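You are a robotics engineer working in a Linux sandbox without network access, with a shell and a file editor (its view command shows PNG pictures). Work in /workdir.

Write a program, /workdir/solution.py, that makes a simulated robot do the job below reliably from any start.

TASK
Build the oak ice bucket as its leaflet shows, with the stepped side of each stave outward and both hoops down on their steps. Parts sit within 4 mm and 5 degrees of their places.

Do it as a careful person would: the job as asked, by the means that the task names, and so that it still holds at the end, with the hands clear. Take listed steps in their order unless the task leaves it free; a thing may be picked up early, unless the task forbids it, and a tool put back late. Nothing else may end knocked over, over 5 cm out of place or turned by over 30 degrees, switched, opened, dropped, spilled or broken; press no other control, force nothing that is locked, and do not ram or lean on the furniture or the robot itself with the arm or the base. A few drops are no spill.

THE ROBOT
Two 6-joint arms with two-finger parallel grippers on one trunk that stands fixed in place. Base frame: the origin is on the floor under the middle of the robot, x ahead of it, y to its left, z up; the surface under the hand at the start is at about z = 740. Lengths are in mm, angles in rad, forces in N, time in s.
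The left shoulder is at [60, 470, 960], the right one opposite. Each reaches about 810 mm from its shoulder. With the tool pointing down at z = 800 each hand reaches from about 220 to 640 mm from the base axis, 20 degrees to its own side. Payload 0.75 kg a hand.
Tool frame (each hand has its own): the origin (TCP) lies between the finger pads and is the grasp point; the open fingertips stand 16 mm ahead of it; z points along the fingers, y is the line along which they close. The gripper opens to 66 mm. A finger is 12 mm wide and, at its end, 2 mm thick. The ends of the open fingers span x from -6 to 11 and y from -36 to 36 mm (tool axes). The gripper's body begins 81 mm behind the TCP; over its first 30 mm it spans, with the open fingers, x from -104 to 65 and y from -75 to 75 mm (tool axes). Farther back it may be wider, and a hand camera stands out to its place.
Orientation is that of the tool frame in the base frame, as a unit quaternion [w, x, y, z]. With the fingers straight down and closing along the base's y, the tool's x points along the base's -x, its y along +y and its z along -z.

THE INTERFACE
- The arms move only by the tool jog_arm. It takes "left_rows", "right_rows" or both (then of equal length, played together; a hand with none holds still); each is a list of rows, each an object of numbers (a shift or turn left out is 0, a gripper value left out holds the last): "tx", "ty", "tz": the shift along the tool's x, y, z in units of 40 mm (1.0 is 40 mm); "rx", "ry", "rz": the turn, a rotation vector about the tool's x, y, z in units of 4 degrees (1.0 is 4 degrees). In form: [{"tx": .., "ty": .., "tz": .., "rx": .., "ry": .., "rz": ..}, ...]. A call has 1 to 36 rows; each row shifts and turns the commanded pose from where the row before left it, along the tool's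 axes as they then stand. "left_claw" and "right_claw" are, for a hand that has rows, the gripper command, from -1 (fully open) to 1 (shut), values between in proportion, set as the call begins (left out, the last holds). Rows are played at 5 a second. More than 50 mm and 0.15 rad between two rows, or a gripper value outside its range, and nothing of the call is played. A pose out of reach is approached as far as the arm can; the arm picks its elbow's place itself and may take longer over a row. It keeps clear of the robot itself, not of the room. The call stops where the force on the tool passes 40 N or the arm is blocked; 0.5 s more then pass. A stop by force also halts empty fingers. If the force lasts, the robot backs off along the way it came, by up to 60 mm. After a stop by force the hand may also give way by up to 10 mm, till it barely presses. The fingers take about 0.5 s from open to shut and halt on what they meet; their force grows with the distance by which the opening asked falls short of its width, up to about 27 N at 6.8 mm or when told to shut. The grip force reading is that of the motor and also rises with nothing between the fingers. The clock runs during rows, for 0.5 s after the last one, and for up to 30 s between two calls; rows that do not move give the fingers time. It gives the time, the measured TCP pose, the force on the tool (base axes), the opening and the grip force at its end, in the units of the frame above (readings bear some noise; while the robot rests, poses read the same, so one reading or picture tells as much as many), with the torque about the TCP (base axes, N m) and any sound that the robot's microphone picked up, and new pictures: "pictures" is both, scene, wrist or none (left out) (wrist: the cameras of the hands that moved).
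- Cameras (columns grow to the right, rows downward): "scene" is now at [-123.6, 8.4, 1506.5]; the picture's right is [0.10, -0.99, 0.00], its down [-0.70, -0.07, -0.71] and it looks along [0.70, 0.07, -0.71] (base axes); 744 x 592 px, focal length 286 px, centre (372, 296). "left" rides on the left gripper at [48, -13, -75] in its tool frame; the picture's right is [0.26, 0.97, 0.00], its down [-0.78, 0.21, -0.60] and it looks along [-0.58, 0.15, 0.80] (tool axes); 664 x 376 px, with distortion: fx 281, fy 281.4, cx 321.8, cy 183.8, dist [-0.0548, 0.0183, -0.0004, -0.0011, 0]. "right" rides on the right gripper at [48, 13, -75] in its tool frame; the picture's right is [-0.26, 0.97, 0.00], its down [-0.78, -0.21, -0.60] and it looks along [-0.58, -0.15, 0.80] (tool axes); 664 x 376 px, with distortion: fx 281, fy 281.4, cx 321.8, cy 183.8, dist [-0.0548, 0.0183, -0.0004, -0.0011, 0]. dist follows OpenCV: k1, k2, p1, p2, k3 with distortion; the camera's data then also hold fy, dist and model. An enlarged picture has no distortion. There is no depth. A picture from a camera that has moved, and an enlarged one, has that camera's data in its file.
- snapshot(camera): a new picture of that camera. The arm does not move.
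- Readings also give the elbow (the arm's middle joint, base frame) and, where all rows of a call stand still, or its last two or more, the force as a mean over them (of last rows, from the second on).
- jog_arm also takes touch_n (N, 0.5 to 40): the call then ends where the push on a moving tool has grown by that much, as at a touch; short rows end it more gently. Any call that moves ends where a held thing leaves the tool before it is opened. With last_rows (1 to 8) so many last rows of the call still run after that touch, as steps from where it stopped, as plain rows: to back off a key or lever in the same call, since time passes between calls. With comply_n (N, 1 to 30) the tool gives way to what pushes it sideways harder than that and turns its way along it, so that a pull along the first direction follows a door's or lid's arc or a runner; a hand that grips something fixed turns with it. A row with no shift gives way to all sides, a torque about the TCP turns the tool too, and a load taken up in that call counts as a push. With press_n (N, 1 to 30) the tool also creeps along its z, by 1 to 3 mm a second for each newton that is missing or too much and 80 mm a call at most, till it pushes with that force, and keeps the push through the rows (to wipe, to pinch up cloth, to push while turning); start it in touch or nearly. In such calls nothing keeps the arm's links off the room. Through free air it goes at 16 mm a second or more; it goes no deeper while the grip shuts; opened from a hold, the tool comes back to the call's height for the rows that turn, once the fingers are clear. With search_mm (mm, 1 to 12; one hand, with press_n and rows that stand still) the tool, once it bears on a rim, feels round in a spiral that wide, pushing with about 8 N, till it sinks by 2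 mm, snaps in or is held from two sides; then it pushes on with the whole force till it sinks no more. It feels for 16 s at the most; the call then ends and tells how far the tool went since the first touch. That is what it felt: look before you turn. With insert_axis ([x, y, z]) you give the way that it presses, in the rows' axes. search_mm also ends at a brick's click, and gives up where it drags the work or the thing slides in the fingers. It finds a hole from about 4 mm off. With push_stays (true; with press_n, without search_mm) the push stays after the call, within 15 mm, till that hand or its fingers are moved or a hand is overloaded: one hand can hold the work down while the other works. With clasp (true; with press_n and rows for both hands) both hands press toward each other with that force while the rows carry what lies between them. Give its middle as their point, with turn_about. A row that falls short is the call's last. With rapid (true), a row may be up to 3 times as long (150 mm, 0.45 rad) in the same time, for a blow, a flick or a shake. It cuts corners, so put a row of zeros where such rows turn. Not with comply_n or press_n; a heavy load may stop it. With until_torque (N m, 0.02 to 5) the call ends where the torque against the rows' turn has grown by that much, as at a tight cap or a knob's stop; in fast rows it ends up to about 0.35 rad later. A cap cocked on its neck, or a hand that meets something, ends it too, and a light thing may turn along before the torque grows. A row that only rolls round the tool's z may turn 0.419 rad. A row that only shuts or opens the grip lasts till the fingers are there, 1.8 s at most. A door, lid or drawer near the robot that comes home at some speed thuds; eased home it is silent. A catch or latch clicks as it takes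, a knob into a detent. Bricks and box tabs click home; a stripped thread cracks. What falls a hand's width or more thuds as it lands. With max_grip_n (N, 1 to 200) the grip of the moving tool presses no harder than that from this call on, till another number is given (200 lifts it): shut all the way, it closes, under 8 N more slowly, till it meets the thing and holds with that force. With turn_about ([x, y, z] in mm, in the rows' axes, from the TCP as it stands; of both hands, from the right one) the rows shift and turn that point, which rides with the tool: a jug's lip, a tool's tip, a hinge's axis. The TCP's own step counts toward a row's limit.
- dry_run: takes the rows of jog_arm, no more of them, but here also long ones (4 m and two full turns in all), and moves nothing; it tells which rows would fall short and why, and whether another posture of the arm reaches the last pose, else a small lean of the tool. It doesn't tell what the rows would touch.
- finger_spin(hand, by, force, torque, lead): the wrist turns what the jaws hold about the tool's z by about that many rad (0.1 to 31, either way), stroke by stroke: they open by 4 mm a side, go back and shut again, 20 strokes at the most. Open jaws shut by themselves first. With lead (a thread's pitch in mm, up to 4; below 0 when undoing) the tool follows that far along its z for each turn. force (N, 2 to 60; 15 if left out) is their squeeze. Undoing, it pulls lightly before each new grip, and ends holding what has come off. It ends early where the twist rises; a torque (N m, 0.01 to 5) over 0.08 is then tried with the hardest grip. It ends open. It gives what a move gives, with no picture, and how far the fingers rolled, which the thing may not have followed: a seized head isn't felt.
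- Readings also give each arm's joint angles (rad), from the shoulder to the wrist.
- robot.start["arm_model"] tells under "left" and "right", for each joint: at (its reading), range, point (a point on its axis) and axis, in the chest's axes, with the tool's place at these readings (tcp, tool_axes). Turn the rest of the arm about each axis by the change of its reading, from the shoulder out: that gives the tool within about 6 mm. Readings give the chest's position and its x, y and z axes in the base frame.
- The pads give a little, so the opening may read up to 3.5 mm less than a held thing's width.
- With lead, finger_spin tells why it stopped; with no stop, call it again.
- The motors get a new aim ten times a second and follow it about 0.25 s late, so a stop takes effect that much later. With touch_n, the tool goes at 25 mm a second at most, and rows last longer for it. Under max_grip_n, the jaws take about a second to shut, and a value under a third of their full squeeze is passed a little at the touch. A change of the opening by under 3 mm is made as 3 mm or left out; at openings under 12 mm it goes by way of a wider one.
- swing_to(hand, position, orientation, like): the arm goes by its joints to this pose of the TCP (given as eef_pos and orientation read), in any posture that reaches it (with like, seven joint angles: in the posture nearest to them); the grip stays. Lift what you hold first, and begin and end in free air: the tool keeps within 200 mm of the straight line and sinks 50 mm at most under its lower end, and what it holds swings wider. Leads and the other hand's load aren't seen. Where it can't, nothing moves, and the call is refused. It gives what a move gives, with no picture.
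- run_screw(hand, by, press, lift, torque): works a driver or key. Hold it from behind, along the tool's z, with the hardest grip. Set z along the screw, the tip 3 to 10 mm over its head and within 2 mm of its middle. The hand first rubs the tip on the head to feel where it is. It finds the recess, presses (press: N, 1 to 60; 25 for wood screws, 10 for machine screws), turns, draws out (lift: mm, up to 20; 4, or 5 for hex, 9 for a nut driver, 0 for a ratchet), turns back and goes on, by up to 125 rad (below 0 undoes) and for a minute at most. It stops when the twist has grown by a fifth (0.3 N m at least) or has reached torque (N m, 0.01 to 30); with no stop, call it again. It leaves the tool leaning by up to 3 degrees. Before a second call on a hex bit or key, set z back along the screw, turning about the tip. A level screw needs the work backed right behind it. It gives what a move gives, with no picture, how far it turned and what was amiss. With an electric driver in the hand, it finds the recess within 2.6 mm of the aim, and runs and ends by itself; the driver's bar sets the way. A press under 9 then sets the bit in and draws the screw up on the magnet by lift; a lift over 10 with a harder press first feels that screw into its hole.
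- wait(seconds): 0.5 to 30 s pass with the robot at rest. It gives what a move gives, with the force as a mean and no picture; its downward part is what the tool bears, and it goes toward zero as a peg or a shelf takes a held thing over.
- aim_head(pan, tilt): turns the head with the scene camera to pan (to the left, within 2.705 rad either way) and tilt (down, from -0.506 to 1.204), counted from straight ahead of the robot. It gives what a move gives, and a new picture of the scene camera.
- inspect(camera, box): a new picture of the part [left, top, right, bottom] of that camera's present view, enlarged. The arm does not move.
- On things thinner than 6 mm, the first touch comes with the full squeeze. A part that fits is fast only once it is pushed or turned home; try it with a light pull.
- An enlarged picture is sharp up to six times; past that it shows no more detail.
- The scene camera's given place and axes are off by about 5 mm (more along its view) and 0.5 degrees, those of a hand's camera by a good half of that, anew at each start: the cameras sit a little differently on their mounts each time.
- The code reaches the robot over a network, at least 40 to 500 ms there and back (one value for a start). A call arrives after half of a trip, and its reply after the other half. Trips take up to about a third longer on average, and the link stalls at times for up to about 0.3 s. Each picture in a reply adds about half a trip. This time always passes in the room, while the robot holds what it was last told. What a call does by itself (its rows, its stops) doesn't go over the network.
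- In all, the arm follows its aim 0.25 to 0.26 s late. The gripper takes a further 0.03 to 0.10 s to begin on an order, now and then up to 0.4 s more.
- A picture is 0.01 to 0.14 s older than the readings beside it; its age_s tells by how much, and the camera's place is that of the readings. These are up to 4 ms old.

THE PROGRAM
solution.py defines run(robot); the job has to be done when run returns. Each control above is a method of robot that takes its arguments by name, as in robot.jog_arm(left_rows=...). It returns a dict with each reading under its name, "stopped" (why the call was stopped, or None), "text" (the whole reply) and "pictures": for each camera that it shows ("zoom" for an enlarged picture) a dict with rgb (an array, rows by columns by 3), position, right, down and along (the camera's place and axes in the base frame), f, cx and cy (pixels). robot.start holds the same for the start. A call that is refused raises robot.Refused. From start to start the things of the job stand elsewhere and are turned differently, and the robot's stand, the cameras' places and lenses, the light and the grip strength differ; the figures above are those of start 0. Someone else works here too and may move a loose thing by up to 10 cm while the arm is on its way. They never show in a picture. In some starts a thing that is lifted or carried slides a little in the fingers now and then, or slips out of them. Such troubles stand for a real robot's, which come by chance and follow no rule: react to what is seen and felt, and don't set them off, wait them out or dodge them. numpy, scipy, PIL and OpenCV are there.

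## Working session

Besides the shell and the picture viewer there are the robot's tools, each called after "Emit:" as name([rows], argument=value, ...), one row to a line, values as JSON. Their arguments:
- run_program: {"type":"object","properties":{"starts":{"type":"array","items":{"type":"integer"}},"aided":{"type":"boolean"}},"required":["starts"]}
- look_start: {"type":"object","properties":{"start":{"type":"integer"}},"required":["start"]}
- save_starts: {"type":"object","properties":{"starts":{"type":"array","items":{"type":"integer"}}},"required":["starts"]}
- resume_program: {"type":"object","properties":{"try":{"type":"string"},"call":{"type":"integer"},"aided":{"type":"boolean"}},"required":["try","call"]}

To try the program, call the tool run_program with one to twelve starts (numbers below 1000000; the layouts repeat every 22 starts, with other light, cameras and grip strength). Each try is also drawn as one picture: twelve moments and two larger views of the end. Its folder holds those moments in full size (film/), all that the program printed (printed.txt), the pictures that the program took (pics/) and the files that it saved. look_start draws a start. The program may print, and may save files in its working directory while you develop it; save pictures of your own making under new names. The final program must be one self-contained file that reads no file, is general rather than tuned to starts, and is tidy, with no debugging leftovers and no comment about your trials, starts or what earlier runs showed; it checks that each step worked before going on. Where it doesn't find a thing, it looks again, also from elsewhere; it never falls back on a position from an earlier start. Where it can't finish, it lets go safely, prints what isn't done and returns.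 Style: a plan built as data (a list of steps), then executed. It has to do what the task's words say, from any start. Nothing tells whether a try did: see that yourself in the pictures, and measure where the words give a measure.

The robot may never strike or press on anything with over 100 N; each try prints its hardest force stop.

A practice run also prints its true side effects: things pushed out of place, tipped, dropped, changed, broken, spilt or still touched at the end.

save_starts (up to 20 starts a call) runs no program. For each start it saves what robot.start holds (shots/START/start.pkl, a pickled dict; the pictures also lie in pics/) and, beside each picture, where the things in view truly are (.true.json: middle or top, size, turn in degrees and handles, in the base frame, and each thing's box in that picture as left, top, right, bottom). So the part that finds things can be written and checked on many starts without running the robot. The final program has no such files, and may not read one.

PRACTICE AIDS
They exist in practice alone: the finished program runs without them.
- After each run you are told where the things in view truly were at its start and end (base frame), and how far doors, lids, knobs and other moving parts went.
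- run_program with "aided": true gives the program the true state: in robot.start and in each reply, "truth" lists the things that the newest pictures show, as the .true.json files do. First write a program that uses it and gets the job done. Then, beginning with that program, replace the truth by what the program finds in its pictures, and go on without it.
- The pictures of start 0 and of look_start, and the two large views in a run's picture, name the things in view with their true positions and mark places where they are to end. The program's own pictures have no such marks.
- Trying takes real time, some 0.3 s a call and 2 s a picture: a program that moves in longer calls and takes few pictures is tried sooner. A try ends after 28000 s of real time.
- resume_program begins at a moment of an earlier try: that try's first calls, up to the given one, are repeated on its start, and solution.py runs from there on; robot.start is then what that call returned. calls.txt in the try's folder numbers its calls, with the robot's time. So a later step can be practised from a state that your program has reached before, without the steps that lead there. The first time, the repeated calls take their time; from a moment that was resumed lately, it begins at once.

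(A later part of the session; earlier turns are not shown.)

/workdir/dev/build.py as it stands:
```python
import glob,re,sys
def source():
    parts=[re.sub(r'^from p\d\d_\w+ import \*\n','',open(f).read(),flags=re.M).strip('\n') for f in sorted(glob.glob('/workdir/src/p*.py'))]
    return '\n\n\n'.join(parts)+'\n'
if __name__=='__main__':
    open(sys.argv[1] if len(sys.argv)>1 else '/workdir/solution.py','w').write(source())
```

```bash
cd /workdir; cat src/p55_bench.py; cat src/p50_grips.py
```

```text
from p50_grips import *
# ---------------------------------------------------- keeping track of things

BOTTOM_POINTS = surface(BOTTOM.hulls, 5.0)
CLOSE = (3, 3, 3, 0.01, 0.01, 0.015)
HEAD_AIMS = [(0.1, 0.8), (-0.15, 0.75), (0.35, 0.85)]
SIDE_VIEWS = [(-0.2, 0, 1), (-0.3, -0.7, 1), (-0.6, 0.3, 1)]


class Bench:
    """Where the things on the table are, as last seen."""

    def __init__(self):
        self.bottom = None
        self.rack = None
        self.filled = frozenset()
        self.mounted = []
        self.rounds = {}
        self.staves = []
        self.misses = []
        self.failed_grips = []
        self.surveys = 0
        self.front = np.inf
        self.order = None

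    def bucket(self):
        """The bucket as far as it is built, about the bottom's origin."""
        return Assembly([(BOTTOM, np.eye(4), 1.0)] + [(STAVE, seat(np.eye(4), slot), 0.3) for slot in self.filled]
                        + [(part.shape, shift(z=part.place), 0.5) for part in self.mounted])

    def bucket_points(self):
        points = [BOTTOM_POINTS] + [apply(seat(np.eye(4), slot), STAVE_POINTS) for slot in self.filled]
        return apply(self.bottom, np.concatenate(points + [part.points + part.place * UP for part in self.mounted]))

    def furnishings(self, but=None):
        """Points on the rack and on the round parts that wait on the tray."""
        points = [apply(self.rounds[part.name], part.points) for part in ROUNDS
                  if part.name in self.rounds and part is not but]
        return np.float32(np.concatenate(points + [apply(self.rack, RACK_POINTS)]))

    def cloud(self, but=None):
        """Points on everything but one loose stave or round part."""
        points = [apply(S, STAVE_POINTS) for S, _ in self.staves if S is not but]
        back = wall(CLEAR_X, [S for S, _ in self.staves])
        return np.float32(np.concatenate(points + [self.furnishings(but), self.bucket_points(), back]))

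    def doubt(self, S, points):
        """What it costs to go for a stave that was seen with this score."""
        return max(0, 330 - points) / 30 + 4 * np.sqrt(sum(norm(S[:3, 3] - spot) < 30 for spot in self.misses))

    def forget(self, S):
        self.staves = [stave for stave in self.staves if stave[0] is not S]


def parked(arm):
    return arm.easiest(frame(DOWN, (300, 540 * arm.side, 1100)))


def vantage(arm, target, way, distance, cloud):
    """A posture from which the hand's camera sees the target from about this way and distance."""
    rng = np.random.default_rng(0)
    for spread in (0.1, 0.2, 0.35, 0.6):
        eyes = target + distance * unit(unit(way) + rng.normal(size=(10, 3)) * spread)
        found = viewpoints(arm, target, eyes, cloud, CLEAR_Z)
        if found:
            return min(found, key=lambda q: np.abs(q - parked(arm)).max())
    return parked(arm)


def survey_spot(bench):
    """Where to look for staves: about the surest one, or else over the table in turn."""
    likely = [S[:3, 3] for S, points in sorted(bench.staves, key=lambda stave: bench.doubt(*stave))
              if bench.doubt(S, points) < 5]
    if likely:
        return np.r_[np.mean(near(np.array(likely), likely[0], 220), 0)[:2], TABLE_Z + 20]
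    rack, bucket = bench.rack[:2, 3], bench.bottom[:2, 3]
    spots = [rack, rack + (-110, 90), rack + (70, -170), bucket, rack + (70, 130), rack + (-120, -100),
             bucket + (60, -170)]
    return np.r_[spots[bench.surveys % len(spots)], TABLE_Z + 20]


def rest(rig, bench, arm):
    """Takes an arm out of the other's way; the left one waits where it overlooks the staves."""
    if arm.name == "left" and len(bench.filled) < SLOTS:
        goal = vantage(arm, survey_spot(bench), (0, 0.8, 1), 410, wall(CLEAR_X - 30))
    else:
        goal = arm.easiest(frame(DOWN, (310, 330 * arm.side, 1040)))
    rig.travel(arm, goal, bench.cloud(), TABLE_Z + 40)


def clear_hands(rig, bench):
    """Takes both arms to rest; one that finds the other in its way goes after it."""
    for arm in rig.arms.values():
        with contextlib.suppress(NoWay):
            rest(rig, bench, arm)
    for arm in rig.arms.values():
        rest(rig, bench, arm)


def wide_look(rig, arm, spot):
    across = rig.camera(arm.name).pose[:3, 0]
    return rig.look(arm.name, [spot - 280 * across, spot + 280 * across])


def survey(rig, bench):
    """Finds the rack and the loose staves, from the head and from two places of the left hand."""
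    arm, spot = rig.left, survey_spot(bench)
    rest(rig, bench, arm)
    views = [rig.look("scene", drum(spot, 270, TABLE_Z, TABLE_Z + 60)), wide_look(rig, arm, spot)]
    way = SIDE_VIEWS[bench.surveys % len(SIDE_VIEWS)]
    rig.travel(arm, vantage(arm, spot, way, 400, wall(CLEAR_X - 30)), bench.cloud(), CLEAR_Z)
    views.append(wide_look(rig, arm, spot))
    bench.surveys += 1
    if norm(spot - bench.rack[:3, 3]) < 170:
        bench.rack = find_rack(views, bench.rack)
    bucket = bench.bucket()
    views = [view.besides(RACK, bench.rack).besides(bucket, bench.bottom) for view in views]
    found = find_staves(views, lambda points: norm(points - spot) < 330,
                        np.float32(np.r_[bench.furnishings(), bench.bucket_points()]), [S for S, _ in bench.staves])
    found = [(S, points) for S, points in found if norm(S[:3, 3] - spot) < 400]
    bench.staves = found + [(S, min(points, 250)) for S, points in bench.staves
                            if points > 200 and norm(S[:3, 3] - spot) > 200
                            and all(norm((S - P)[:3, 3]) > 30 for P, _ in found)]


def bucket_in(view, bench, hulls=(), spread=2.0):
    """The bucket's pose in a view, close to where it is known to be, and the share of it that shows."""
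    bucket = bench.bucket()
    view = view.behind(bucket.placed(bench.bottom) + list(hulls))
    T, _ = fit([view], bucket, bench.bottom, np.array([1, 1, 1, 0, 0, 0.006]) * spread, 8, 1, CLOSE)
    return T, support([view], bucket, T)


def find_bucket(rig, bench):
    """Follows the bucket, should it have been pushed or moved."""
    bucket = bench.bucket()
    for radius in (110, 230):
        view = rig.look("scene", drum(bench.bottom[:3, 3], radius, TABLE_Z, TABLE_Z + 140))
        guess = bench.bottom
        if radius > 110:
            x, y, z = guess[:3, 3]
            grid = itertools.product(np.arange(-140, 141, 5), np.arange(-140, 141, 5), np.radians([-10, 0, 10]))
            poses = np.array([frame(rot_z(yaw) @ guess[:3, :3], (x + dx, y + dy, z)) for dx, dy, yaw in grid])
            guess = search([view], BOTTOM, poses, LEVEL)
            poses = np.array([guess @ frame(rot_z(yaw)) for yaw in np.radians(range(0, 360, 6))])
            guess = search([view], bucket, poses, LEVEL, 20)
        view = view.behind(bucket.placed(guess))
        T, _ = fit([view], bucket, guess, [3, 3, 0, 0, 0, 0.03], 12, 1, LEVEL)
        if support([view], bucket, T) > 0.35:
            bench.bottom = T
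            view = view.besides(bucket, T)
            bench.filled |= {slot for slot in SlotOrder.next_slots(bench.filled)
                             if support([view.behind(STAVE.placed(seat(T, slot)))], STAVE, seat(T, slot)) > 0.52}
            return
    raise Trouble("the bucket is not to be seen")


def aligned_views(rig, bench, arm, points, cameras=("scene",)):
    """The hand's view and those of other cameras, each set right by the bucket in it; and the tool's pose."""
    load = arm.load.placed(arm.pose @ arm.held) if arm.load else []
    points = np.r_[points, drum(bench.bottom[:3, 3], 78, TABLE_Z + 10, bench.bottom[2, 3])]
    views, tool = [], arm.pose
    for name in (arm.name, *cameras):
        view = rig.look(name, points)
        T, share = bucket_in(view, bench, load)
        if share > 0.33:
            views.append(view.moved(bench.bottom @ inv(T)).besides(bench.bucket(), bench.bottom))
            if name == arm.name:
                tool = views[0].pose @ inv(arm.mount)
    if not views:
        raise Trouble("the bucket is not where it was")
    return views, tool


# ------------------------------------------------------------ getting ready

def learn_arms(rig, bench):
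    """Shows the bottom to both hand cameras from many postures, which tells where the hands truly are."""
    for arm in rig.arms.values():
        arm.offset = np.zeros(6)
        rig.anchor(arm, arm.joints)
    rig.follow({arm: joint_way(arm.side, arm.goal, parked(arm)) for arm in rig.arms.values()})
    for aim in HEAD_AIMS:
        rig.turn_head(*aim)
        rough, _ = find_bottom(rig.look("scene", drum((490, 10), 260, TABLE_Z, TABLE_Z + 30)))
        if rough is not None:
            scene = rig.look("scene", drum(rough[:3, 3], 100, TABLE_Z, TABLE_Z + 30))
            seen, points = find_bottom(scene)
            if points > 400:
                break
    else:
        raise Trouble("the bucket's bottom is not to be seen")
    guess = frame(rot_z(heading(seen[:, 0])), (*seen[:2, 3], TABLE_Z + BOTTOM_HEIGHT))
    sightings = []
    for arm in rig.arms.values():
        for q in telling_postures(arm, guess[:3, 3], 8):
            rig.travel(arm, q, wall(CLEAR_X - 30), CLEAR_Z)
            view = rig.look(arm.name, drum(guess[:3, 3], 105, TABLE_Z, TABLE_Z + 50))
            T, points = find_bottom(view)
            if points > 600:
                sightings.append((arm, arm.reading, view.given, inv(view.pose) @ T))
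        rig.travel(arm, parked(arm), wall(CLEAR_X - 30), CLEAR_Z)
        if sum(owner is arm for owner, *_ in sightings) < 5:
            raise Trouble(f"the {arm.name} hand's camera saw the bottom too seldom")
    bench.bottom, misfits = calibrate(sightings, guess)
    for arm in rig.arms.values():
        arm.goal = arm.goal + arm.offset
    if np.sort(misfits)[-3] > 8:
        raise Trouble("the pictures of the bottom do not agree")
    slots = np.round((heading(bench.bottom[:, 0]) - heading(seen[:, 0])) * SLOTS / (2 * np.pi))
    seen = seen @ frame(rot_z(slots * 2 * np.pi / SLOTS))
    rig.head_error = inv(scene.given) @ bench.bottom @ inv(seen) @ scene.pose


def find_parts(rig, bench):
    """Finds the rack, the staves, the hoops, the liner and the lid."""
    x, y, _ = bench.bottom[:3, 3]
    bench.rack = find_rack([rig.look("scene", drum((510, 270), 280, TABLE_Z, TABLE_Z + 60))])
    for radius in (300, 240, 380):
        missing = [part for part in ROUNDS if part.name not in bench.rounds]
        if missing:
            view = rig.look("scene", drum((480, y - 290), radius, TABLE_Z, TABLE_Z + 60))
            bench.rounds.update({name: T for name, (T, _) in find_rounds(view, missing).items()})
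    bench.front = min([x] + [T[0, 3] for T in bench.rounds.values()])
    survey(rig, bench)
    if len(bench.staves) < SLOTS:
        survey(rig, bench)
from p45_calibration import *
# ----------------------------------------------------------- choosing grips

RAKE_COST = 9.0
TAKING = 36


@dataclass
class Grip:
    """A tool pose to close the fingers at, and how to come and go; with `pull`, they only rake that way."""
    cost: float
    arm: Arm
    pose: np.ndarray
    opening: float
    width: float = 8.0
    lift: np.ndarray = None
    pull: np.ndarray = None

    def back(self, distance):
        return self.pose @ shift(z=-distance)


@functools.cache
def hand(side, opening):
    return Body(finger_hulls(opening) + body_hulls(side))


def near(cloud, point, radius):
    return cloud[norm(cloud - np.float32(point)) < radius]


def effort(arm, poses):
    """The worst strain at these tool poses; infinite if one is out of reach."""
    found = [arm.easiest(T) for T in poses]
    return np.inf if any(q is None for q in found) else max(map(strain, found))


def face_grip(point, angle, side):
    """Fingers on a stave's faces at this point, from the top turned by `angle` toward x.

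    The hand's camera is on that side of the stave's x.
    """
    return frame(rot_y(angle) @ DOWN @ rot_z(0 if side < 0 else np.pi), point) @ shift(-2, 0, -8)


def top_grip(side, lean):
    return face_grip((0, -0.5, STAVE_HALF - 18), side * lean, side)


TENON_GRIPS = [face_grip((0, 2.5, -39), np.pi + angle, side) for angle in (0, 0.6, -0.6) for side in (1, -1)]
FLANK_GRIPS = [face_grip((0, 1, -4), angle, side) for angle in (1.4, -1.4) for side in (1, -1)]


def pinch_table():
    """Ways to pinch a stave by its sides (axis 0) or its faces (axis 1), cheapest first, as columns."""
    sections = [(0, 0, 0, -55, 17.5), (1, 0, 0, -55, 6.5)]
    for along in (0, -12, 12, -24, 24, -39, 44):
        radius = next(r for r, z in STAVE_PROFILE[1::2] if along < z)
        back = STAVE_BACK * np.cos(STAVE_WEDGE) - SLOT_RING
        edge, crown = radius * np.cos(STAVE_WEDGE) - SLOT_RING, radius - SLOT_RING
        sections += [(0, 0, (back + edge) / 2, along, 2 * radius * np.sin(STAVE_WEDGE)),
                     (1, 0, (back + crown) / 2, along, crown - back)]
    ways = itertools.product((0, 0.22, -0.22, 0.45, -0.45), (0, 0.45, -0.45),
                             (0, 0.25, -0.25, 0.5, -0.5, 0.65, -0.65, 0.8, -0.8), (0, np.pi), (10, 6, 3.5, 2, 0.5))
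    table = np.array([section + way for section, way in itertools.product(sections, ways)])
    axis, _, _, along, _, roll, yaw, tilt, _, depth = table.T
    cost = (((along + 4) / 35) ** 2 + 2.5 * np.abs(roll) + 7 * np.abs(yaw) + tilt ** 2
            + (1 + 2 * axis) * np.interp(depth, (0.5, 3.5, 10), (1.3, 0.4, 0)))
    return np.c_[cost, table][np.argsort(cost)].T


PINCHES = pinch_table()


def stave_holds(arm, S):
    """Tool poses within the arm's reach that pinch a stave at S, as (cost, pose, width)."""
    cost, axis, *centre, width, roll, yaw, tilt, flip, depth = PINCHES
    closing = S[:3, axis.astype(int)]
    slope = np.arcsin(np.clip(closing[2], -1, 1)) + roll
    T = np.tile(np.eye(4), (len(cost), 1, 1))
    T[:, :3, :3] = (Rotation.from_euler("ZXY", np.c_[heading(closing) - np.pi / 2 + yaw, slope, tilt + np.pi])
                    * Rotation.from_rotvec(np.outer(flip, UP))).as_matrix()
    depth = depth + width / 2 * np.abs(np.sin(roll))
    T[:, :3, 3] = apply(S, np.transpose(centre)) - 2 * T[:, :3, 0] + (depth - 16)[:, None] * T[:, :3, 2]
    fine = ((np.abs(slope) < 0.8) & (hand(arm.side, 36).height(T) > TABLE_Z + 0.3)
            & (norm(T[:, :3, 3] - HAND * T[:, :3, 2] - shoulder(arm.side)) < 598))
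    return zip(cost[fine], T[fine], width[fine])


def lift_way(arm, S):
    """Out of the rack's groove for a stave that stands; else up, and a little toward the arm."""
    if S[2, 2] > 0.97:
        return S[:3, 2]
    return unit(UP + 0.2 * unit((shoulder(arm.side) - S[:3, 3]) * [1, 1, 0]))


def pick_grip(arm, S, cloud, wished=(), shunned=(), limit=np.inf):
    """The cheapest grip on the stave at S that has room among the points, or None.

    `wished` are further (cost, pose, width) to choose from; `shunned` are tool poses that failed.
    """
    close, around = near(cloud, S[:3, 3], 110), near(cloud, S[:3, 3], 330)
    around = around[around[:, 2] > S[2, 3] + 15]
    both = np.r_[close, np.float32(apply(S, STAVE_POINTS))]
    lift = lift_way(arm, S)
    covered = 4.0 * (min(STAVE_BODY.gap(shift(*lift * h) @ S, close, 1) for h in (8, 18, 32)) < -1.5)
    best = None
    for cost, T, width in sorted([*wished, *stave_holds(arm, S)], key=lambda hold: hold[0]):
        cost += covered
        if cost >= limit:
            break
        cost += effort(arm, [T])
        cost += sum(2.0 for P in shunned if norm(T[:3, 3] - P[:3, 3]) < 15 and T[:3, 1] @ P[:3, 1] > 0.9)
        if cost >= limit or hand(arm.side, round(width)).gap(T, close, 1) < -0.5:
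            continue
        cost += 0.5 * effort(arm, [T @ shift(z=-60), shift(*lift * 35) @ T])
        for spare in (16, 9) if width > 20 else (28, 14):
            body = hand(arm.side, round(width + spare))
            if cost >= limit or body.height(T) < TABLE_Z or body.gap(T, both, 1) < -0.3:
                continue
            fingers = min(body.gap(T @ shift(z=-back), both, 6) for back in (3, 12, 25))
            rest = min(body.gap(T @ shift(z=-back), around, 12) for back in (0, 30, 60))
            total = cost + 0.12 * (6 - fingers) ** 2 + 0.01 * (12 - rest) ** 2
            if min(fingers, rest) > 0.3 and total < limit:
                best, limit = Grip(total, arm, T, round(width + spare), width, lift), total
    return best


def fingertips_at(point, tilt, flip, depth=0.0):
    """The tool pose whose fingers close along y and end this far past the point."""
    return frame(rot_y(tilt) @ DOWN @ rot_z(flip), point) @ shift(-2, 0, depth - 16)


def rake_poses(S, way, opening):
    """Tool poses with the fingertips behind a lying stave that is to go this way, as (cost, pose), cheapest first."""
    points = apply(S, STAVE_POINTS)
    foot = frame(rot_z(heading(way)), (*S[:2, 3], points[:, 2].min()))
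    behind = apply(inv(foot), points)[:, 0].min()
    options = itertools.product((0, 15, -15, 30, -30) if opening > 20 else (0,), (8, 14, 22), (2, 4.5),
                                np.arange(-4, 5) * 0.2, (0, 0.2, -0.2, 0.45, -0.45), (0, np.pi))
    return sorted(((abs(offset) / 20 + gap / 20 + height / 5 + tilt ** 2 + abs(roll) * opening / 6,
                    foot @ frame(rot_x(roll), (behind - gap, offset, height + abs(roll) * opening / 2 + 3 * abs(tilt)))
                    @ fingertips_at((0, 0, 0), tilt, flip)) for offset, gap, height, tilt, roll, flip in options),
                  key=lambda option: option[0])


def pick_rake(arms, S, cloud, shunned=(), limit=np.inf):
    """The cheapest way to rake a lying stave to where it can be gripped, or None."""
    cloud, best = near(cloud, S[:3, 3], 450), None
    both = np.r_[cloud, np.float32(apply(S, STAVE_POINTS))]
    along = unit(S[:3, 2] * [1, 1, 0])
    for sense, (way, opening) in itertools.product((1, -1), ((along, 10), (np.cross(UP, along), 40))):
        way, ends = sense * way, []
        for distance in range(10, 181, 10):
            there = shift(*way * distance) @ S
            if STAVE_BODY.gap(shift(z=2) @ there, cloud, 1) < -2.5 or there[0, 3] < 300:
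                break
            if distance % 30 == 0:
                ends += [(grip.cost + distance / 60, distance) for arm in arms
                         if (grip := pick_grip(arm, there, cloud, limit=7))]
        if not ends:
            continue
        gripping, distance = min(ends)
        pull = way * (distance + 14)
        for arm, (cost, T) in itertools.product(arms, rake_poses(S, way, opening)):
            body, ahead = hand(arm.side, opening), [shift(*pull * share) @ T for share in np.linspace(0, 1, 8)]
            cost += RAKE_COST + gripping / 2 + 2 * sum(alike(T, P, 15, 0.3) for P in shunned)
            if cost < limit and body.height(T) > TABLE_Z:
                cost += effort(arm, [T, T @ shift(z=-60), ahead[-1]])
                if (cost < limit and min(body.gap(T @ shift(z=-back), both, 3) for back in (0, 12, 30, 60)) > 1
                        and min(body.gap(P, cloud, 3) for P in ahead) > 0.5):
                    best, limit = Grip(cost, arm, T, opening, pull=pull), cost
    return best


def free_sides(slot, filled):
    """The sides of a slot, as signs of a stave's x, where no stave stands yet."""
    return [side for side in (1, -1) if (slot - side) % SLOTS not in filled]


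def slot_entry(home, free):
    """Where a stave waits before it goes to its seat: over it, and clear of its neighbours."""
    return home @ shift(8 * sum(free), 0 if len(free) == 2 else 22, 45)


def seating_cost(arm, bottom, slot, filled, G):
    """How hard it is to seat a stave that the arm holds by the grip G."""
    home, free = seat(bottom, slot), free_sides(slot, filled)
    lean = np.arccos(np.clip(-G[2, 2], -1, 1))
    camera = apply(G, arm.mount[:3, 3])
    if abs(G[1, 1]) < 0.97 or lean > 0.85 or apply(G, [0, 0, 8])[2] < 25 or abs(camera[0]) < 35:
        return np.inf
    cost = effort(arm, [shift(z=-6) @ home @ G, shift(z=45) @ home @ G, slot_entry(home, free) @ G])
    cost += (lean / 0.5) ** 2
    cost += 3 * (camera[0] * free[0] < 0) if len(free) == 1 else 0
    cost += 0 if free else 2 * (1 + home[0, 1])
    if cost < np.inf and len(free) < 2:
        beside = [apply(inv(home) @ seat(bottom, slot - side), STAVE_POINTS) for side in (1, -1) if side not in free]
        if hand(arm.side, 20).gap(G, np.float32(np.concatenate(beside)), 2) < 1:
            return np.inf
    return cost


class SlotOrder:
    """The ways to fill the bottom's slots, each next to the last, and what they cost."""

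    def __init__(self, arms, bottom):
        self.arms, self.bottom = arms, bottom
        self.grips = functools.cache(self._grips)
        self.remaining = functools.cache(self._remaining)

    @staticmethod
    def of(rig, bench):
        """The bench's order of slots, worked out anew if the bucket has moved."""
        if bench.order is None or not alike(bench.order.bottom, bench.bottom, 5, 0.05):
            bench.order = SlotOrder(list(rig.arms.values()), bench.bottom)
        return bench.order

    @staticmethod
    def next_slots(filled):
        return [slot for slot in range(SLOTS)
                if slot not in filled and (not filled or len(free_sides(slot, filled)) < 2)]

    def _grips(self, slot, free):
        beside = {(slot - side) % SLOTS for side in (1, -1) if side not in free}
        grips = itertools.product(self.arms, free or (1, -1), (0, 0.15, 0.3, 0.45, 0.6, 0.75))
        costs = [(seating_cost(arm, self.bottom, slot, beside, top_grip(side, lean)), arm, top_grip(side, lean))
                 for arm, side, lean in grips]
        return [entry for entry in costs if entry[0] < np.inf]

    def options(self, filled):
        """Each way to seat the next stave, as (cost with all that follows, arm, slot, grip)."""
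        return [(cost + self.remaining(filled | {slot}), arm, slot, G) for slot in self.next_slots(filled)
                for cost, arm, G in self.grips(slot, tuple(free_sides(slot, filled)))]

    def _remaining(self, filled):
        if len(filled) == SLOTS:
            return 0.0
        return min([1e3 + self.remaining(filled | {self.next_slots(filled)[0]})]
                   + [cost + 0.8 * (arm.name == "left") for cost, arm, *_ in self.options(filled)])


def fits_beside(giver, taker, G, room=4):
    """Whether the taker can come to the grip G on the giver's stave, and the giver leave again."""
    T = giver.held @ G
    theirs = surface(finger_hulls(giver.width + 16) + finger_hulls(giver.width) + body_hulls(giver.side), 8)
    ways = [T @ shift(z=-back) for back in (0, 20, 50)] + [shift(z=back) @ T for back in (20, 50)]
    return min(hand(taker.side, TAKING).gap(P, theirs, 10) for P in ways) > room


TURNS = Rotation.random(700, random_state=0).as_matrix()
SHUFFLER = np.random.default_rng(0)


def meetings(giver, taker, grips, spots, onward):
    """Postures of both arms for handing a stave over, as (cost, giver's, taker's, grip), cheapest first.

    Spots are (cost, point); `onward` is where the taker goes next.
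    """
    found = []
    for G, (extra, spot) in itertools.product(grips, spots):
        poses = np.tile(shift(*spot), (len(TURNS), 1, 1))
        poses[:, :3, :3] = TURNS
        tools = {giver: poses @ inv(giver.held), taker: poses @ G}
        likely = np.ones(len(TURNS), bool)
        for arm, T in tools.items():
            wrists = T[:, :3, 3] - HAND * T[:, :3, 2]
            likely &= (norm(wrists - shoulder(arm.side)) < 590) & (wrists[:, 2] > 930) & (wrists[:, 1] * arm.side > -30)
        found += [(extra, tools[giver][n], tools[taker][n], G) for n in np.nonzero(likely)[0]]
    costed = []
    for n in SHUFFLER.permutation(len(found))[:1500]:
        extra, giving, taking, G = found[n]
        p, q = giver.easiest(giving), taker.easiest(taking)
        if p is not None and q is not None:
            travel = np.abs(p - giver.goal).max() + np.abs(q - onward).max() + SHUFFLER.random()
            costed.append((extra + 2 * (strain(p) + strain(q)) + 0.4 * travel, p, q, G))
    return sorted(costed, key=lambda entry: entry[0])
```

```bash
cd /workdir; cat src/p40_robot.py; grep -n "PRINT\|STOP" runs/020_start0/trace.txt | cut -c1-160
```

```text
from p35_staves import *
# -------------------------------------------------------------- the robot

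DOWN = np.diag([-1.0, 1.0, -1.0])
OPEN = 66.0


class Trouble(Exception):
    """A step did not go as planned."""


class NoWay(Trouble):
    """An arm finds no free way to a place."""


def finger_hulls(width, margin=0.0):
    """The two fingers in the tool frame, at this opening."""
    m = margin
    finger = np.r_[corners((-4 - m, 8 + m), (-m, 2 + m), (16 + m,)),
                   corners((-22 - m, 21 + m), (-m, 29 + m), (-48, -81))] + [0, width / 2, 0]
    return [finger, finger * [1, -1, 1]]


def body_hulls(side):
    """The hand without its fingers, in the tool frame: rail, cameras and wrist."""
    return [corners((-22, 22), (-64, 64), (-106, -78)),
            corners((-106, -22), (-23, 23), (-142, -90)),
            corners((22, 66), (-13 * side - 14, -13 * side + 14), (-104, -68)),
            corners((-32, 32), (-32, 32), (-225, -106))]


def strain(q):
    """How near a posture is to the arm's limits and to where it loses precision; 0 is easy."""
    margin = np.minimum(q - JOINT_LOW, JOINT_HIGH - q).min()
    terms = [(q[2] - 2.3) / 0.45, (0.75 - q[2]) / 0.35, (0.35 - abs(q[4])) / 0.25, (0.35 - margin) / 0.25,
             (abs(q[3]) - 1.6) / 0.8]
    return sum(max(0, term) ** 2 for term in terms)


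def mean_pose(poses):
    return frame(Rotation.from_matrix([T[:3, :3] for T in poses]).mean().as_matrix(),
                 np.mean([T[:3, 3] for T in poses], 0))


class Arm:
    """One arm: its calibration, its friction, where it is and was told to be, and its load.

    `load` is the shape in its fingers, and `held` that shape's pose in the tool frame.
    """

    def __init__(self, name, start):
        self.name, self.side = name, SIDE[name]
        self.read(start)
        self.offset = np.zeros(6)
        self.given_mount = inv(forward(self.side, self.reading)) @ given_pose(start["pictures"][name])
        self.mount = self.given_mount
        self.command = forward(self.side, self.reading)
        self.goal = self.reading.copy()
        self.trend = np.zeros(6)
        self.bias = np.zeros(6)
        self.load, self.held = None, None
        self.lag = np.radians([0.1, 0.9, 0.4, 0.3, 0.3, 0.35])
        self.sag = np.radians([0, -0.3, -0.1, 0, 0, 0])

    def read(self, reply):
        self.reading = np.delete(np.array(reply[self.name + "_joint angles"], float), 2)
        self.width = reply[self.name + "_grip_width"]
        self.force = np.array(reply[self.name + "_force"])

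    @property
    def joints(self):
        return self.reading + self.offset

    @property
    def pose(self):
        return forward(self.side, self.joints)

    def claw(self, opening):
        return {self.name + "_claw": float(np.clip(1 - 2 * opening / OPEN, -1, 1))}

    def hulls(self, margin=0.0):
        """The hand and its load, in the tool frame."""
        load = self.load.placed(self.held) if self.load else []
        return finger_hulls(self.width, margin) + body_hulls(self.side) + load

    def placed(self):
        """The hand, its load, the upper arm and the forearm, as they stand."""
        tool, points, _ = chain(self.side, self.joints)
        knuckle = corners(*[(-32, 32)] * 3)
        return ([apply(tool, hull) for hull in self.hulls(1.5)]
                + [np.r_[knuckle + points[n], knuckle + points[n + 1]] for n in (1, 2)])

    def points(self):
        return surface(self.placed(), 20)

    def camera_pose(self, reading, given):
        """The true pose of the hand camera; its given pose is finer than the joint readings."""
        fine = inv(forward(self.side, reading) @ self.given_mount) @ given
        return forward(self.side, reading + self.offset) @ self.mount @ fine

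    def solve(self, T, like=None):
        return nearest_posture(self.side, T, self.goal if like is None else like)

    def easiest(self, T):
        return min(postures(self.side, T), key=strain, default=None)

    def line(self, q, T, step=12.0):
        """Joint angles along the straight way from q (left out) to the tool pose T, or None."""
        way = [q]
        for P in between(forward(self.side, q), T, step):
            way.append(self.solve(P, way[-1]))
            if way[-1] is None or np.abs(way[-1] - way[-2]).max() > 0.5:
                return None
        return way[1:]

    def lead(self, q):
        """The commanded pose that brings the joints from the last goal to q, against their friction."""
        self.trend = np.clip(self.trend + (q - self.goal) / 0.002, -1, 1)
        self.goal = q
        extra = self.bias + self.lag * self.trend + self.sag * gravity_torque(self.side, q)
        return forward(self.side, q - self.offset + extra)

    def tool_for_view(self, eye, target, down):
        """The tool pose that shows the target above the fingers, seen from the eye."""
        z = unit(target - eye)
        y = unit(down - z * (z @ down))
        return frame(np.array([np.cross(y, z), y, z]).T @ rot_x(-0.28), eye) @ inv(self.mount)


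def row(A, B):
    """The row from pose A toward pose B, rounded as the robot takes it, and the pose it leads to."""
    step = inv(A) @ B
    values = np.r_[step[:3, 3] / 40, rotvec(step[:3, :3]) / np.radians(4)].round(2)
    return (dict(zip(("tx", "ty", "tz", "rx", "ry", "rz"), values.tolist())),
            A @ frame(rot(values[3:] * np.radians(4)), values[:3] * 40))


def joint_way(side, start, end, step=32.0):
    """Joint angles from start (left out) to end, in steps that suit one row each."""
    count = max(1, int(np.ceil(np.abs(end - start).max() / 0.17)))
    while True:
        way = np.linspace(start, end, count + 1)
        poses = [forward(side, q) for q in way]
        worst = max(max(norm(d[:3]) / step, norm(d[3:]) / 0.11)
                    for d in itertools.starmap(difference, itertools.pairwise(poses)))
        if worst <= 1:
            return list(way[1:])
        count = int(np.ceil(count * worst))


class Rig:
    """The robot, moved and read in true coordinates."""

    def __init__(self, robot):
        self.robot = robot
        self.reply = robot.start
        self.arms = {name: Arm(name, robot.start) for name in SIDE}
        self.left, self.right = self.arms.values()
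        self.pictures = dict(robot.start["pictures"])
        self.head_error = np.eye(4)

    def call(self, control, **arguments):
        self.reply = getattr(self.robot, control)(**arguments)
        for arm in self.arms.values():
            arm.read(self.reply)
        for arm in self.arms.values():
            gone = "left the tool" in str(self.reply["stopped"]) and arm.width < 2.5
            if arm.load and (gone or arm.load in (STAVE, LID.shape) and arm.width < 1.5):
                arm.load = None
                self.resync(arm)
                raise Trouble(f"what the {arm.name} hand held has slipped out")
        return self.reply

    def send(self, commands, settle=2, **options):
        """Plays commanded poses, one list for each arm; gives the reason for a stop, if any."""
        ways = {arm: [P for A, B in itertools.pairwise([arm.command] + poses) for P in between(A, B, 48, 0.145)]
                for arm, poses in commands.items()}
        length = max(map(len, ways.values())) + settle
        for first in range(0, length, 36):
            rows = {arm.name + "_rows": [] for arm in ways}
            for arm, way in ways.items():
                for n in range(first, min(first + 36, length)):
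                    values, arm.command = row(arm.command, way[min(n, len(way) - 1)])
                    rows[arm.name + "_rows"].append(values)
            if self.call("jog_arm", **rows, **options)["stopped"]:
                for arm in ways:
                    self.resync(arm)
                return self.reply["stopped"]
        return None

    def resync(self, arm):
        """After a stop the robot has set its command to where the tool got."""
        arm.goal = arm.joints
        arm.command = forward(arm.side, arm.reading)

    def swing(self, arm, T, like):
        """Commands a nearby pose outright, in the posture with about these joint readings."""
        x, y, z, w = Rotation.from_matrix(T[:3, :3]).as_quat().tolist()
        stopped = self.call("swing_to", hand=arm.name, position=T[:3, 3].tolist(), orientation=[w, x, y, z],
                            like=np.insert(like, 2, 0).tolist())["stopped"]
        arm.command = T
        if stopped:
            self.resync(arm)
        return stopped

    def anchor(self, arm, q):
        """Ends the drift that rows gather."""
        with contextlib.suppress(self.robot.Refused):
            self.swing(arm, arm.lead(q), q - arm.offset)

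    def follow(self, ways, **options):
        return self.send({arm: [arm.lead(q) for q in way] for arm, way in ways.items()}, **options)

    def straight(self, arm, T, step=12.0, **options):
        way = arm.line(arm.goal, T, step)
        if way is None:
            raise Trouble("a straight move leaves the arm's reach")
        return self.follow({arm: way}, **options)

    def approach(self, arm, T, back, stages=(24, 8, 0), **options):
        """Goes to T against the direction `back`; each stage makes up for what the last fell short."""
        for distance in stages:
            arm.bias += np.clip(0.8 * (arm.goal - arm.joints), -0.02, 0.02)
            stopped = self.straight(arm, shift(*back * distance) @ T, 4 + distance / 2, **options)
            if stopped:
                return stopped
        return None

    def other(self, arm):
        return self.right if arm is self.left else self.left

    def route(self, arm, goal, cloud, floor):
        """The joint angles along a way to the goal that keeps clear of the points and over the floor."""
        body, other = Body(arm.hulls()), cKDTree(self.other(arm).points())
        cloud = np.float32(np.r_[cloud, other.data])

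        def room(q):
            T, joints, _ = chain(arm.side, q)
            forearm = other.query(np.linspace(joints[2], joints[3], 6))[0].min() - 36
            return min(body.gap(T, cloud), body.height(T) - floor, forearm)

        def raised(q, angle):
            return np.clip(q + np.array([0, -1, 0.3, 0, 0.5, 0]) * angle, JOINT_LOW, JOINT_HIGH)

        def lifted(q, height):
            T = shift(z=height) @ forward(arm.side, q)
            return (arm.line(q, T, 25) or [raised(q, height / 450)])[-1]

        home = arm.solve(frame(DOWN, (350, 330 * arm.side, 1100)))
        vias = [[]] + [[lifted(arm.goal, a), lifted(goal, b)]
                       for a, b in itertools.product((0, 70, 160), repeat=2)][1:]
        vias += [[lifted(arm.goal, a), home, lifted(goal, a)] for a in (0, 70, 160)]
        needed = min(20, room(arm.goal) - 2, room(goal) - 2)
        best, least = None, np.inf
        for via in vias:
            way = [q for a, b in itertools.pairwise([arm.goal] + via + [goal]) for q in joint_way(arm.side, a, b)]
            if len(way) < least:
                rooms = np.array([room(q) for q in way + [(a + b) / 2 for a, b in itertools.pairwise(way)]])
                cost = len(way) + 0.5 * np.square(1 - rooms / 50).sum() + 10 * max(0, needed - rooms.min())
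                if rooms.min() > min(needed, 4) and cost < least:
                    best, least = way, cost
        if best is None:
            raise NoWay(f"the {arm.name} arm finds no free way")
        return best

    def travel(self, arm, goal, cloud, floor=TABLE_Z, opening=None):
        if goal is None:
            raise Trouble(f"a place is out of the {arm.name} arm's reach")
        if opening is None and np.abs(goal - arm.goal).max() < 0.002:
            return
        way = self.route(arm, goal, cloud, floor)
        arm.bias = np.zeros(6)
        if self.follow({arm: way}, settle=1, **({} if opening is None else arm.claw(opening))):
            raise Trouble(f"the {arm.name} arm was stopped on its way: {self.reply['stopped']}")
        self.anchor(arm, goal)

    def grip(self, arm, opening, settle=4):
        """Opens or shuts the fingers; a stop halts them, so they are then told once more."""
        for _ in range(2):
            if not self.send({arm: [arm.command]}, settle, **arm.claw(opening)):
                return

    def back_off(self, arm, way):
        """Shifts the hand from where it truly is, as far along the way as it reaches."""
        arm.goal, arm.bias = arm.joints, np.zeros(6)
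        for share in (1, 0.6, 0.3):
            line = arm.line(arm.goal, shift(*share * way) @ arm.pose, 8)
            if line:
                return self.follow({arm: line}, settle=1)
        return None

    def turn_head(self, pan, tilt):
        self.pictures["scene"] = self.call("aim_head", pan=float(pan), tilt=float(tilt))["pictures"]["scene"]

    def camera(self, name):
        """The named camera as it stands, with its whole field."""
        picture = self.pictures[name]
        if name == "scene":
            return Camera(picture, given_pose(picture) @ self.head_error)
        return Camera(picture, self.arms[name].pose @ self.arms[name].mount)

    def look(self, name, points, hiders=()):
        """An enlarged view that takes in these points, with the robot and the hiders left out."""
        camera = self.camera(name)
        hiders = list(hiders)
        for arm in self.arms.values():
            hulls = arm.placed()
            hiders += hulls[:2] if arm.name == name else hulls[:6] + hulls[-2:]
        size = np.array([camera.width, camera.height])
        pixels = np.clip(camera.project(points), 0, size)
        half = size / 2 * np.clip((np.ptp(pixels, axis=0) / size).max(), 1 / 6, 1)
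        middle = np.clip((pixels.min(0) + pixels.max(0)) / 2, half, size - half)
        box = np.rint(np.r_[middle - half, middle + half]).astype(int).tolist()
        picture = self.robot.inspect(camera=name, box=box)["pictures"]["zoom"]
        if name == "scene":
            return View(picture, given_pose(picture) @ self.head_error, hiders)
        arm = self.arms[name]
        return View(picture, arm.camera_pose(arm.reading, given_pose(picture)), hiders)
20: 299   544 PRINT stave 4: the left arm finds no free way 
93: 422   756 PRINT stave 6: there is no room to grip a stave 
106: 447   822 PRINT stave 6: no grip on a stave could be settled 
331: 827  1473 PRINT stave 12: a stave is not where it was seen 
```

```bash
cd /workdir; sed -n 8,26p runs/020_start0/trace.txt | cut -c1-190; echo ...; sed -n 84,122p runs/020_start0/trace.txt | cut -c1-190
```

```text
 283   513     reach left [-0.9 -0.8  0.3 -0.  -0.   0.2]
 283   513     reach left [-0.9 -0.8  2.1 -0.  -0.   0.2]
 284   515     shut left 33.1
 288   519   inhand  0.66/23[ 1.2  0.1 -0.5 -0.  -0.4  0.4] 0.69/183[ 2.3 -0.2 -0.5  0.1 -0.3  0.6]
 288   519   held left w33.1 G [0.4 5.  1.8] z [-0.  -4.7 -8.8] y [-10.    0.1  -0. ]
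 288   519 ckpt regrip
 288   519 ckpt hand_over
 288   519 > hand_over left ([  2.    2.5 -47. ] yaw 180 tilt 0 ny -0.00, [ -2.    2.5 -47. ] yaw 0 tilt 0 ny 0.00, [ -2.9   2.5 -46.7] yaw 180 tilt 34 ny 0.00 ..6)
 293   532     taker 0.79 [-3.  -1.8  0.4  0.6 -0.8 -1. ]
 296   538     reach right [-1.2 -0.9  0.7  0.2  0.2  0.3]
 296   538     reach right [-1.2 -0.9  0.7  0.2  0.2  0.3]
 297   540     shut right 14.1
 299   544 PRINT stave 4: the left arm finds no free way 
 299   544 ckpt recover
 299   544 > recover 1
 306   562     find_bucket 0.75 [443.9  46.3 765.7] yaw -1 tilt 0 ny -0.00
 306   562 bottom [443.9  46.3 765.7] yaw -1 tilt 0 ny -0.00
 308   562   inhand  0.75/112[-0.9  0.5 -0.7  0.2  0.4 -0.4] 0.76/400[-1.2  0.1 -0.2  0.2  0.5 -0.1]
 308   562   held right w14.1 G [ -2.6   2.6 -47. ] z [5.7 0.1 8.2] y [ -0.  -10.    0.1]
...
 414   740     find_bucket 0.74 [444.   46.3 765.7] yaw -1 tilt 0 ny -0.00
 414   740 bottom [444.   46.3 765.7] yaw -1 tilt 0 ny -0.00
 414   740 ===== stave 6 cpu 32
 414   740 ckpt step
 414   740 ckpt survey
 419   747 survey rack [565.1 274.3 740. ] yaw -0  977(484,329,768) 703(616,459,748) 664(459,292,763) 652(361,334,746) 617(386,278,755) 490(613,397,759) 360(656,100,745)
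 419   747 < choose_stave ([656.4  99.8 745.3] yaw 29 tilt 89 ny 1.00, Grip(4.1 left w35/51 z[ 3 -5 -8])) cpu0.7
 419   747 > take_stave [656.4  99.8 745.3] yaw 29 tilt 89 ny 1.00 Grip(4.1 left w35/51 z[ 3 -5 -8])
 422   756     close 0.77 264 [ 0.3  1.8 -1.7  1.8 -0.3  1.7]
 422   756 PRINT stave 6: there is no room to grip a stave 
 422   756 ckpt recover
 422   756 > recover 0
 427   768     find_bucket 0.74 [444.   46.3 765.7] yaw -1 tilt 0 ny -0.00
 427   768 bottom [444.   46.3 765.7] yaw -1 tilt 0 ny -0.00
 427   768 ckpt survey
 432   776 survey rack [565.  278.3 740. ] yaw -0  927(485,329,768) 719(459,292,763) 751(385,279,752) 597(362,335,745) 407(614,397,758) 408(618,460,747) 376(657,100,745)
 432   776 < choose_stave ([656.5  99.9 745.1] yaw 29 tilt 89 ny 1.00, Grip(4.1 left w35/51 z[ 3 -5 -8])) cpu0.7
 432   776 > take_stave [656.5  99.9 745.1] yaw 29 tilt 89 ny 1.00 Grip(4.1 left w35/51 z[ 3 -5 -8])
 435   787     close 0.79 263 [ 0.2  1.4 -1.3  1.2 -0.1  1.6]
 439   799     close 0.78 260 [-0.3 -0.4 -0.2  0.  -0.6 -0.1]
 443   810     close 0.82 386 [-0.   0.9  0.2  0.   0.6  0. ]
 447   822     close 0.77 251 [ 0.  -1.  -0.1 -0.1 -0.6 -0.1]
 447   822 PRINT stave 6: no grip on a stave could be settled 
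 447   822 ckpt recover
 447   822 > recover 0
 452   832     find_bucket 0.74 [444.   46.3 765.7] yaw -1 tilt 0 ny -0.00
 452   832 bottom [444.   46.3 765.7] yaw -1 tilt 0 ny -0.00
 452   832 ckpt survey
 457   838 survey rack [565.  278.4 740. ] yaw -0  980(485,328,767) 769(385,278,752) 693(459,292,763) 632(362,334,745) 504(620,461,747) 394(614,397,758) 380(657,100,745)
 457   838 < choose_stave ([384.7 278.2 751.7] yaw 20 tilt 86 ny -1.00, Grip(1.1 left w35/44 z[  0   0 -10])) cpu1.2
 457   838 > take_stave [384.7 278.2 751.7] yaw 20 tilt 86 ny -1.00 Grip(1.1 left w35/44 z[  0   0 -10])
 460   846     close 0.72 234 [ 0.8 -0.3  0.7 -0.1  2.2 -0.2]
 463   852     reach left [ 2.  -0.5  0.4  0.2  0.3 -0.1]
 463   852     reach left [ 2.  -0.5  2.2  0.2  0.3 -0.1]
 464   854     shut left 33.4
 468   858   inhand  0.71/158[-0.8  0.2 -0.1 -0.3 -0.7 -0.6] 0.84/448[ 0.1  0.3  1.1 -0.3 -0.8 -0.5]
 468   858   held left w33.4 G [  0.1  -9.6 -23.2] z [-0.1 10.  -0.6] y [10.   0.1  0.1]
 468   858 ckpt regrip
 468   858 ckpt hand_over
```

```bash
cd /workdir; cat dev/ed.py; sed -n 92,130p dev/harness.py; grep -n "def alike" -A5 src/p10_geometry.py; grep -n "class Body" -A28 src/*.py | cut -c1-160
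```

```text
def sub(f,a,b,n=1):
    f='/workdir/src/'+f if '/' not in f else f
    s=open(f).read(); assert s.count(a)==n,(f,a,s.count(a)); open(f,'w').write(s.replace(a,b))
def func(f,name,new):
    """replace a top-level def/class"""
    import re
    f='/workdir/src/'+f; s=open(f).read()
    m=re.search(r'^(def|class) %s\b.*?(?=\n\n\n|\n*\Z)'%name,s,re.S|re.M); assert m,name
    open(f,'w').write(s[:m.start()]+new.strip('\n')+s[m.end():])
        elif who=='offered': say('    taker %.2f'%r,dd(M.difference(fr.f_locals['guess'],T)))
        elif who=='measure_load': state['in']=state.get('in','')+' %.2f/%d%s'%(r,M.score(views,shape,T[None])[0],dd(M.difference(fr.f_locals['guess'],T)))
        elif who=='stands_in': say('    stands %.2f'%r,dd(M.difference(fr.f_locals['home'],T)),state.pop('b',''))
        elif who in('find_bucket','<setcomp>') and shape is M.STAVE: r>.35 and say('    slot? %.2f'%r)
        else: say('    %s %.2f'%(who,r),desc(T))
        return r
    M.support=support2
    fs=M.find_staves
    def fs2(views,*a,**k):
        r=fs(views,*a,**k); pickle.dump(dict(who='survey',shape='STAVE',T=[T for T,_ in r],share=[p for _,p in r],views=[(v.call,v.pose,np.packbits(v.hidden)) for v in views]),flog); flog.flush(); return r
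    M.find_staves=fs2
    sf=M.shortfall
    def sf2(arm,T):
        say('    reach',arm.name,dd(M.inv(T)[:3,:3].repeat(1,0) is None or M.difference(np.eye(4),M.inv(T)@arm.pose))); return sf(arm,T)
    M.shortfall=sf2
    gr=M.Rig.grip
    def gr2(s,arm,o,**k):
        r=gr(s,arm,o,**k)
        if o==0: say('    shut',arm.name,'%.1f'%arm.width)
        return r
    M.Rig.grip=gr2
    M.print=lambda *a:say('PRINT',*a,state.pop('in',''))
    if patch: patch(M,rig,bench)
    try:
        steps=M.plan()
        for n in range(state['step'],len(steps) if until is None else min(until,len(steps))):
            state['step']=n; say('=====',steps[n].name,'cpu %.0f'%time.process_time()); ckpt('step')
            if not M.perform(rig,bench,steps[n]): say('FAILED'); print('FAILED',steps[n].name); M.give_up(rig,bench); break
        else:
            state['step']+=1; ckpt('end')
            if after: after(M,rig,bench)
    except Exception: say(traceback.format_exc()); print(traceback.format_exc()[-200:])
    print('filled',len(bench.filled),'mounted',len(bench.mounted),'t %.0f calls %d cpu %.0f'%(R.t,R.n,time.process_time()))
88:def alike(A, B, distance, angle):
89-    d = difference(A, B)
90-    return norm(d[:3]) < distance and norm(d[3:]) < angle
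91-
92-
93-def about(point, R):
src/p10_geometry.py:147:class Body:
src/p10_geometry.py-148-    """Convex pieces that move together."""
src/p10_geometry.py-149-
src/p10_geometry.py-150-    def __init__(self, hulls):
src/p10_geometry.py-151-        self.vertices = np.concatenate(hulls)
src/p10_geometry.py-152-        planes = [sides(hull) for hull in hulls]
src/p10_geometry.py-153-        self.sides = np.array([np.resize(some, (max(map(len, planes)), 4)) for some in planes])
src/p10_geometry.py-154-
src/p10_geometry.py-155-    def gap(self, T, cloud, limit=50.0):
src/p10_geometry.py-156-        """How far the body at pose T stays from the points, up to a limit; below 0 if it takes some in."""
src/p10_geometry.py-157-        M = np.float32(inv(T))
src/p10_geometry.py-158-        local = M[:3, :3] @ cloud.T + M[:3, 3:]
src/p10_geometry.py-159-        low, high = self.vertices.min(0)[:, None] - limit, self.vertices.max(0)[:, None] + limit
src/p10_geometry.py-160-        local = local[:, ((local > low) & (local < high)).all(0)]
src/p10_geometry.py-161-        return (self.sides[..., :3] @ local + self.sides[..., 3:]).max(1).min(initial=limit)
src/p10_geometry.py-162-
src/p10_geometry.py-163-    def height(self, T):
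src/p10_geometry.py-164-        return (T[..., 2, :3] @ self.vertices.T).min(-1) + T[..., 2, 3]
src/p10_geometry.py-165-
src/p10_geometry.py-166-
src/p10_geometry.py-167-# -------------------------------------------------------------- kinematics
src/p10_geometry.py-168-
src/p10_geometry.py-169-SIDE = {"left": 1, "right": -1}
src/p10_geometry.py-170-UPPER_ARM, ELBOW_BEND, FOREARM, HAND = np.hypot(60, 300), np.arctan2(60, 300), 300.0, 200.0
src/p10_geometry.py-171-JOINT_LOW = np.array([-3.05, -1.81, 0.035, -3.05, -1.83, -3.05])
src/p10_geometry.py-172-JOINT_HIGH = np.array([3.05, 1.22, 3.10, 3.05, 2.19, 3.05])
src/p10_geometry.py-173-
src/p10_geometry.py-174-
src/p10_geometry.py-175-def shoulder(side):
```

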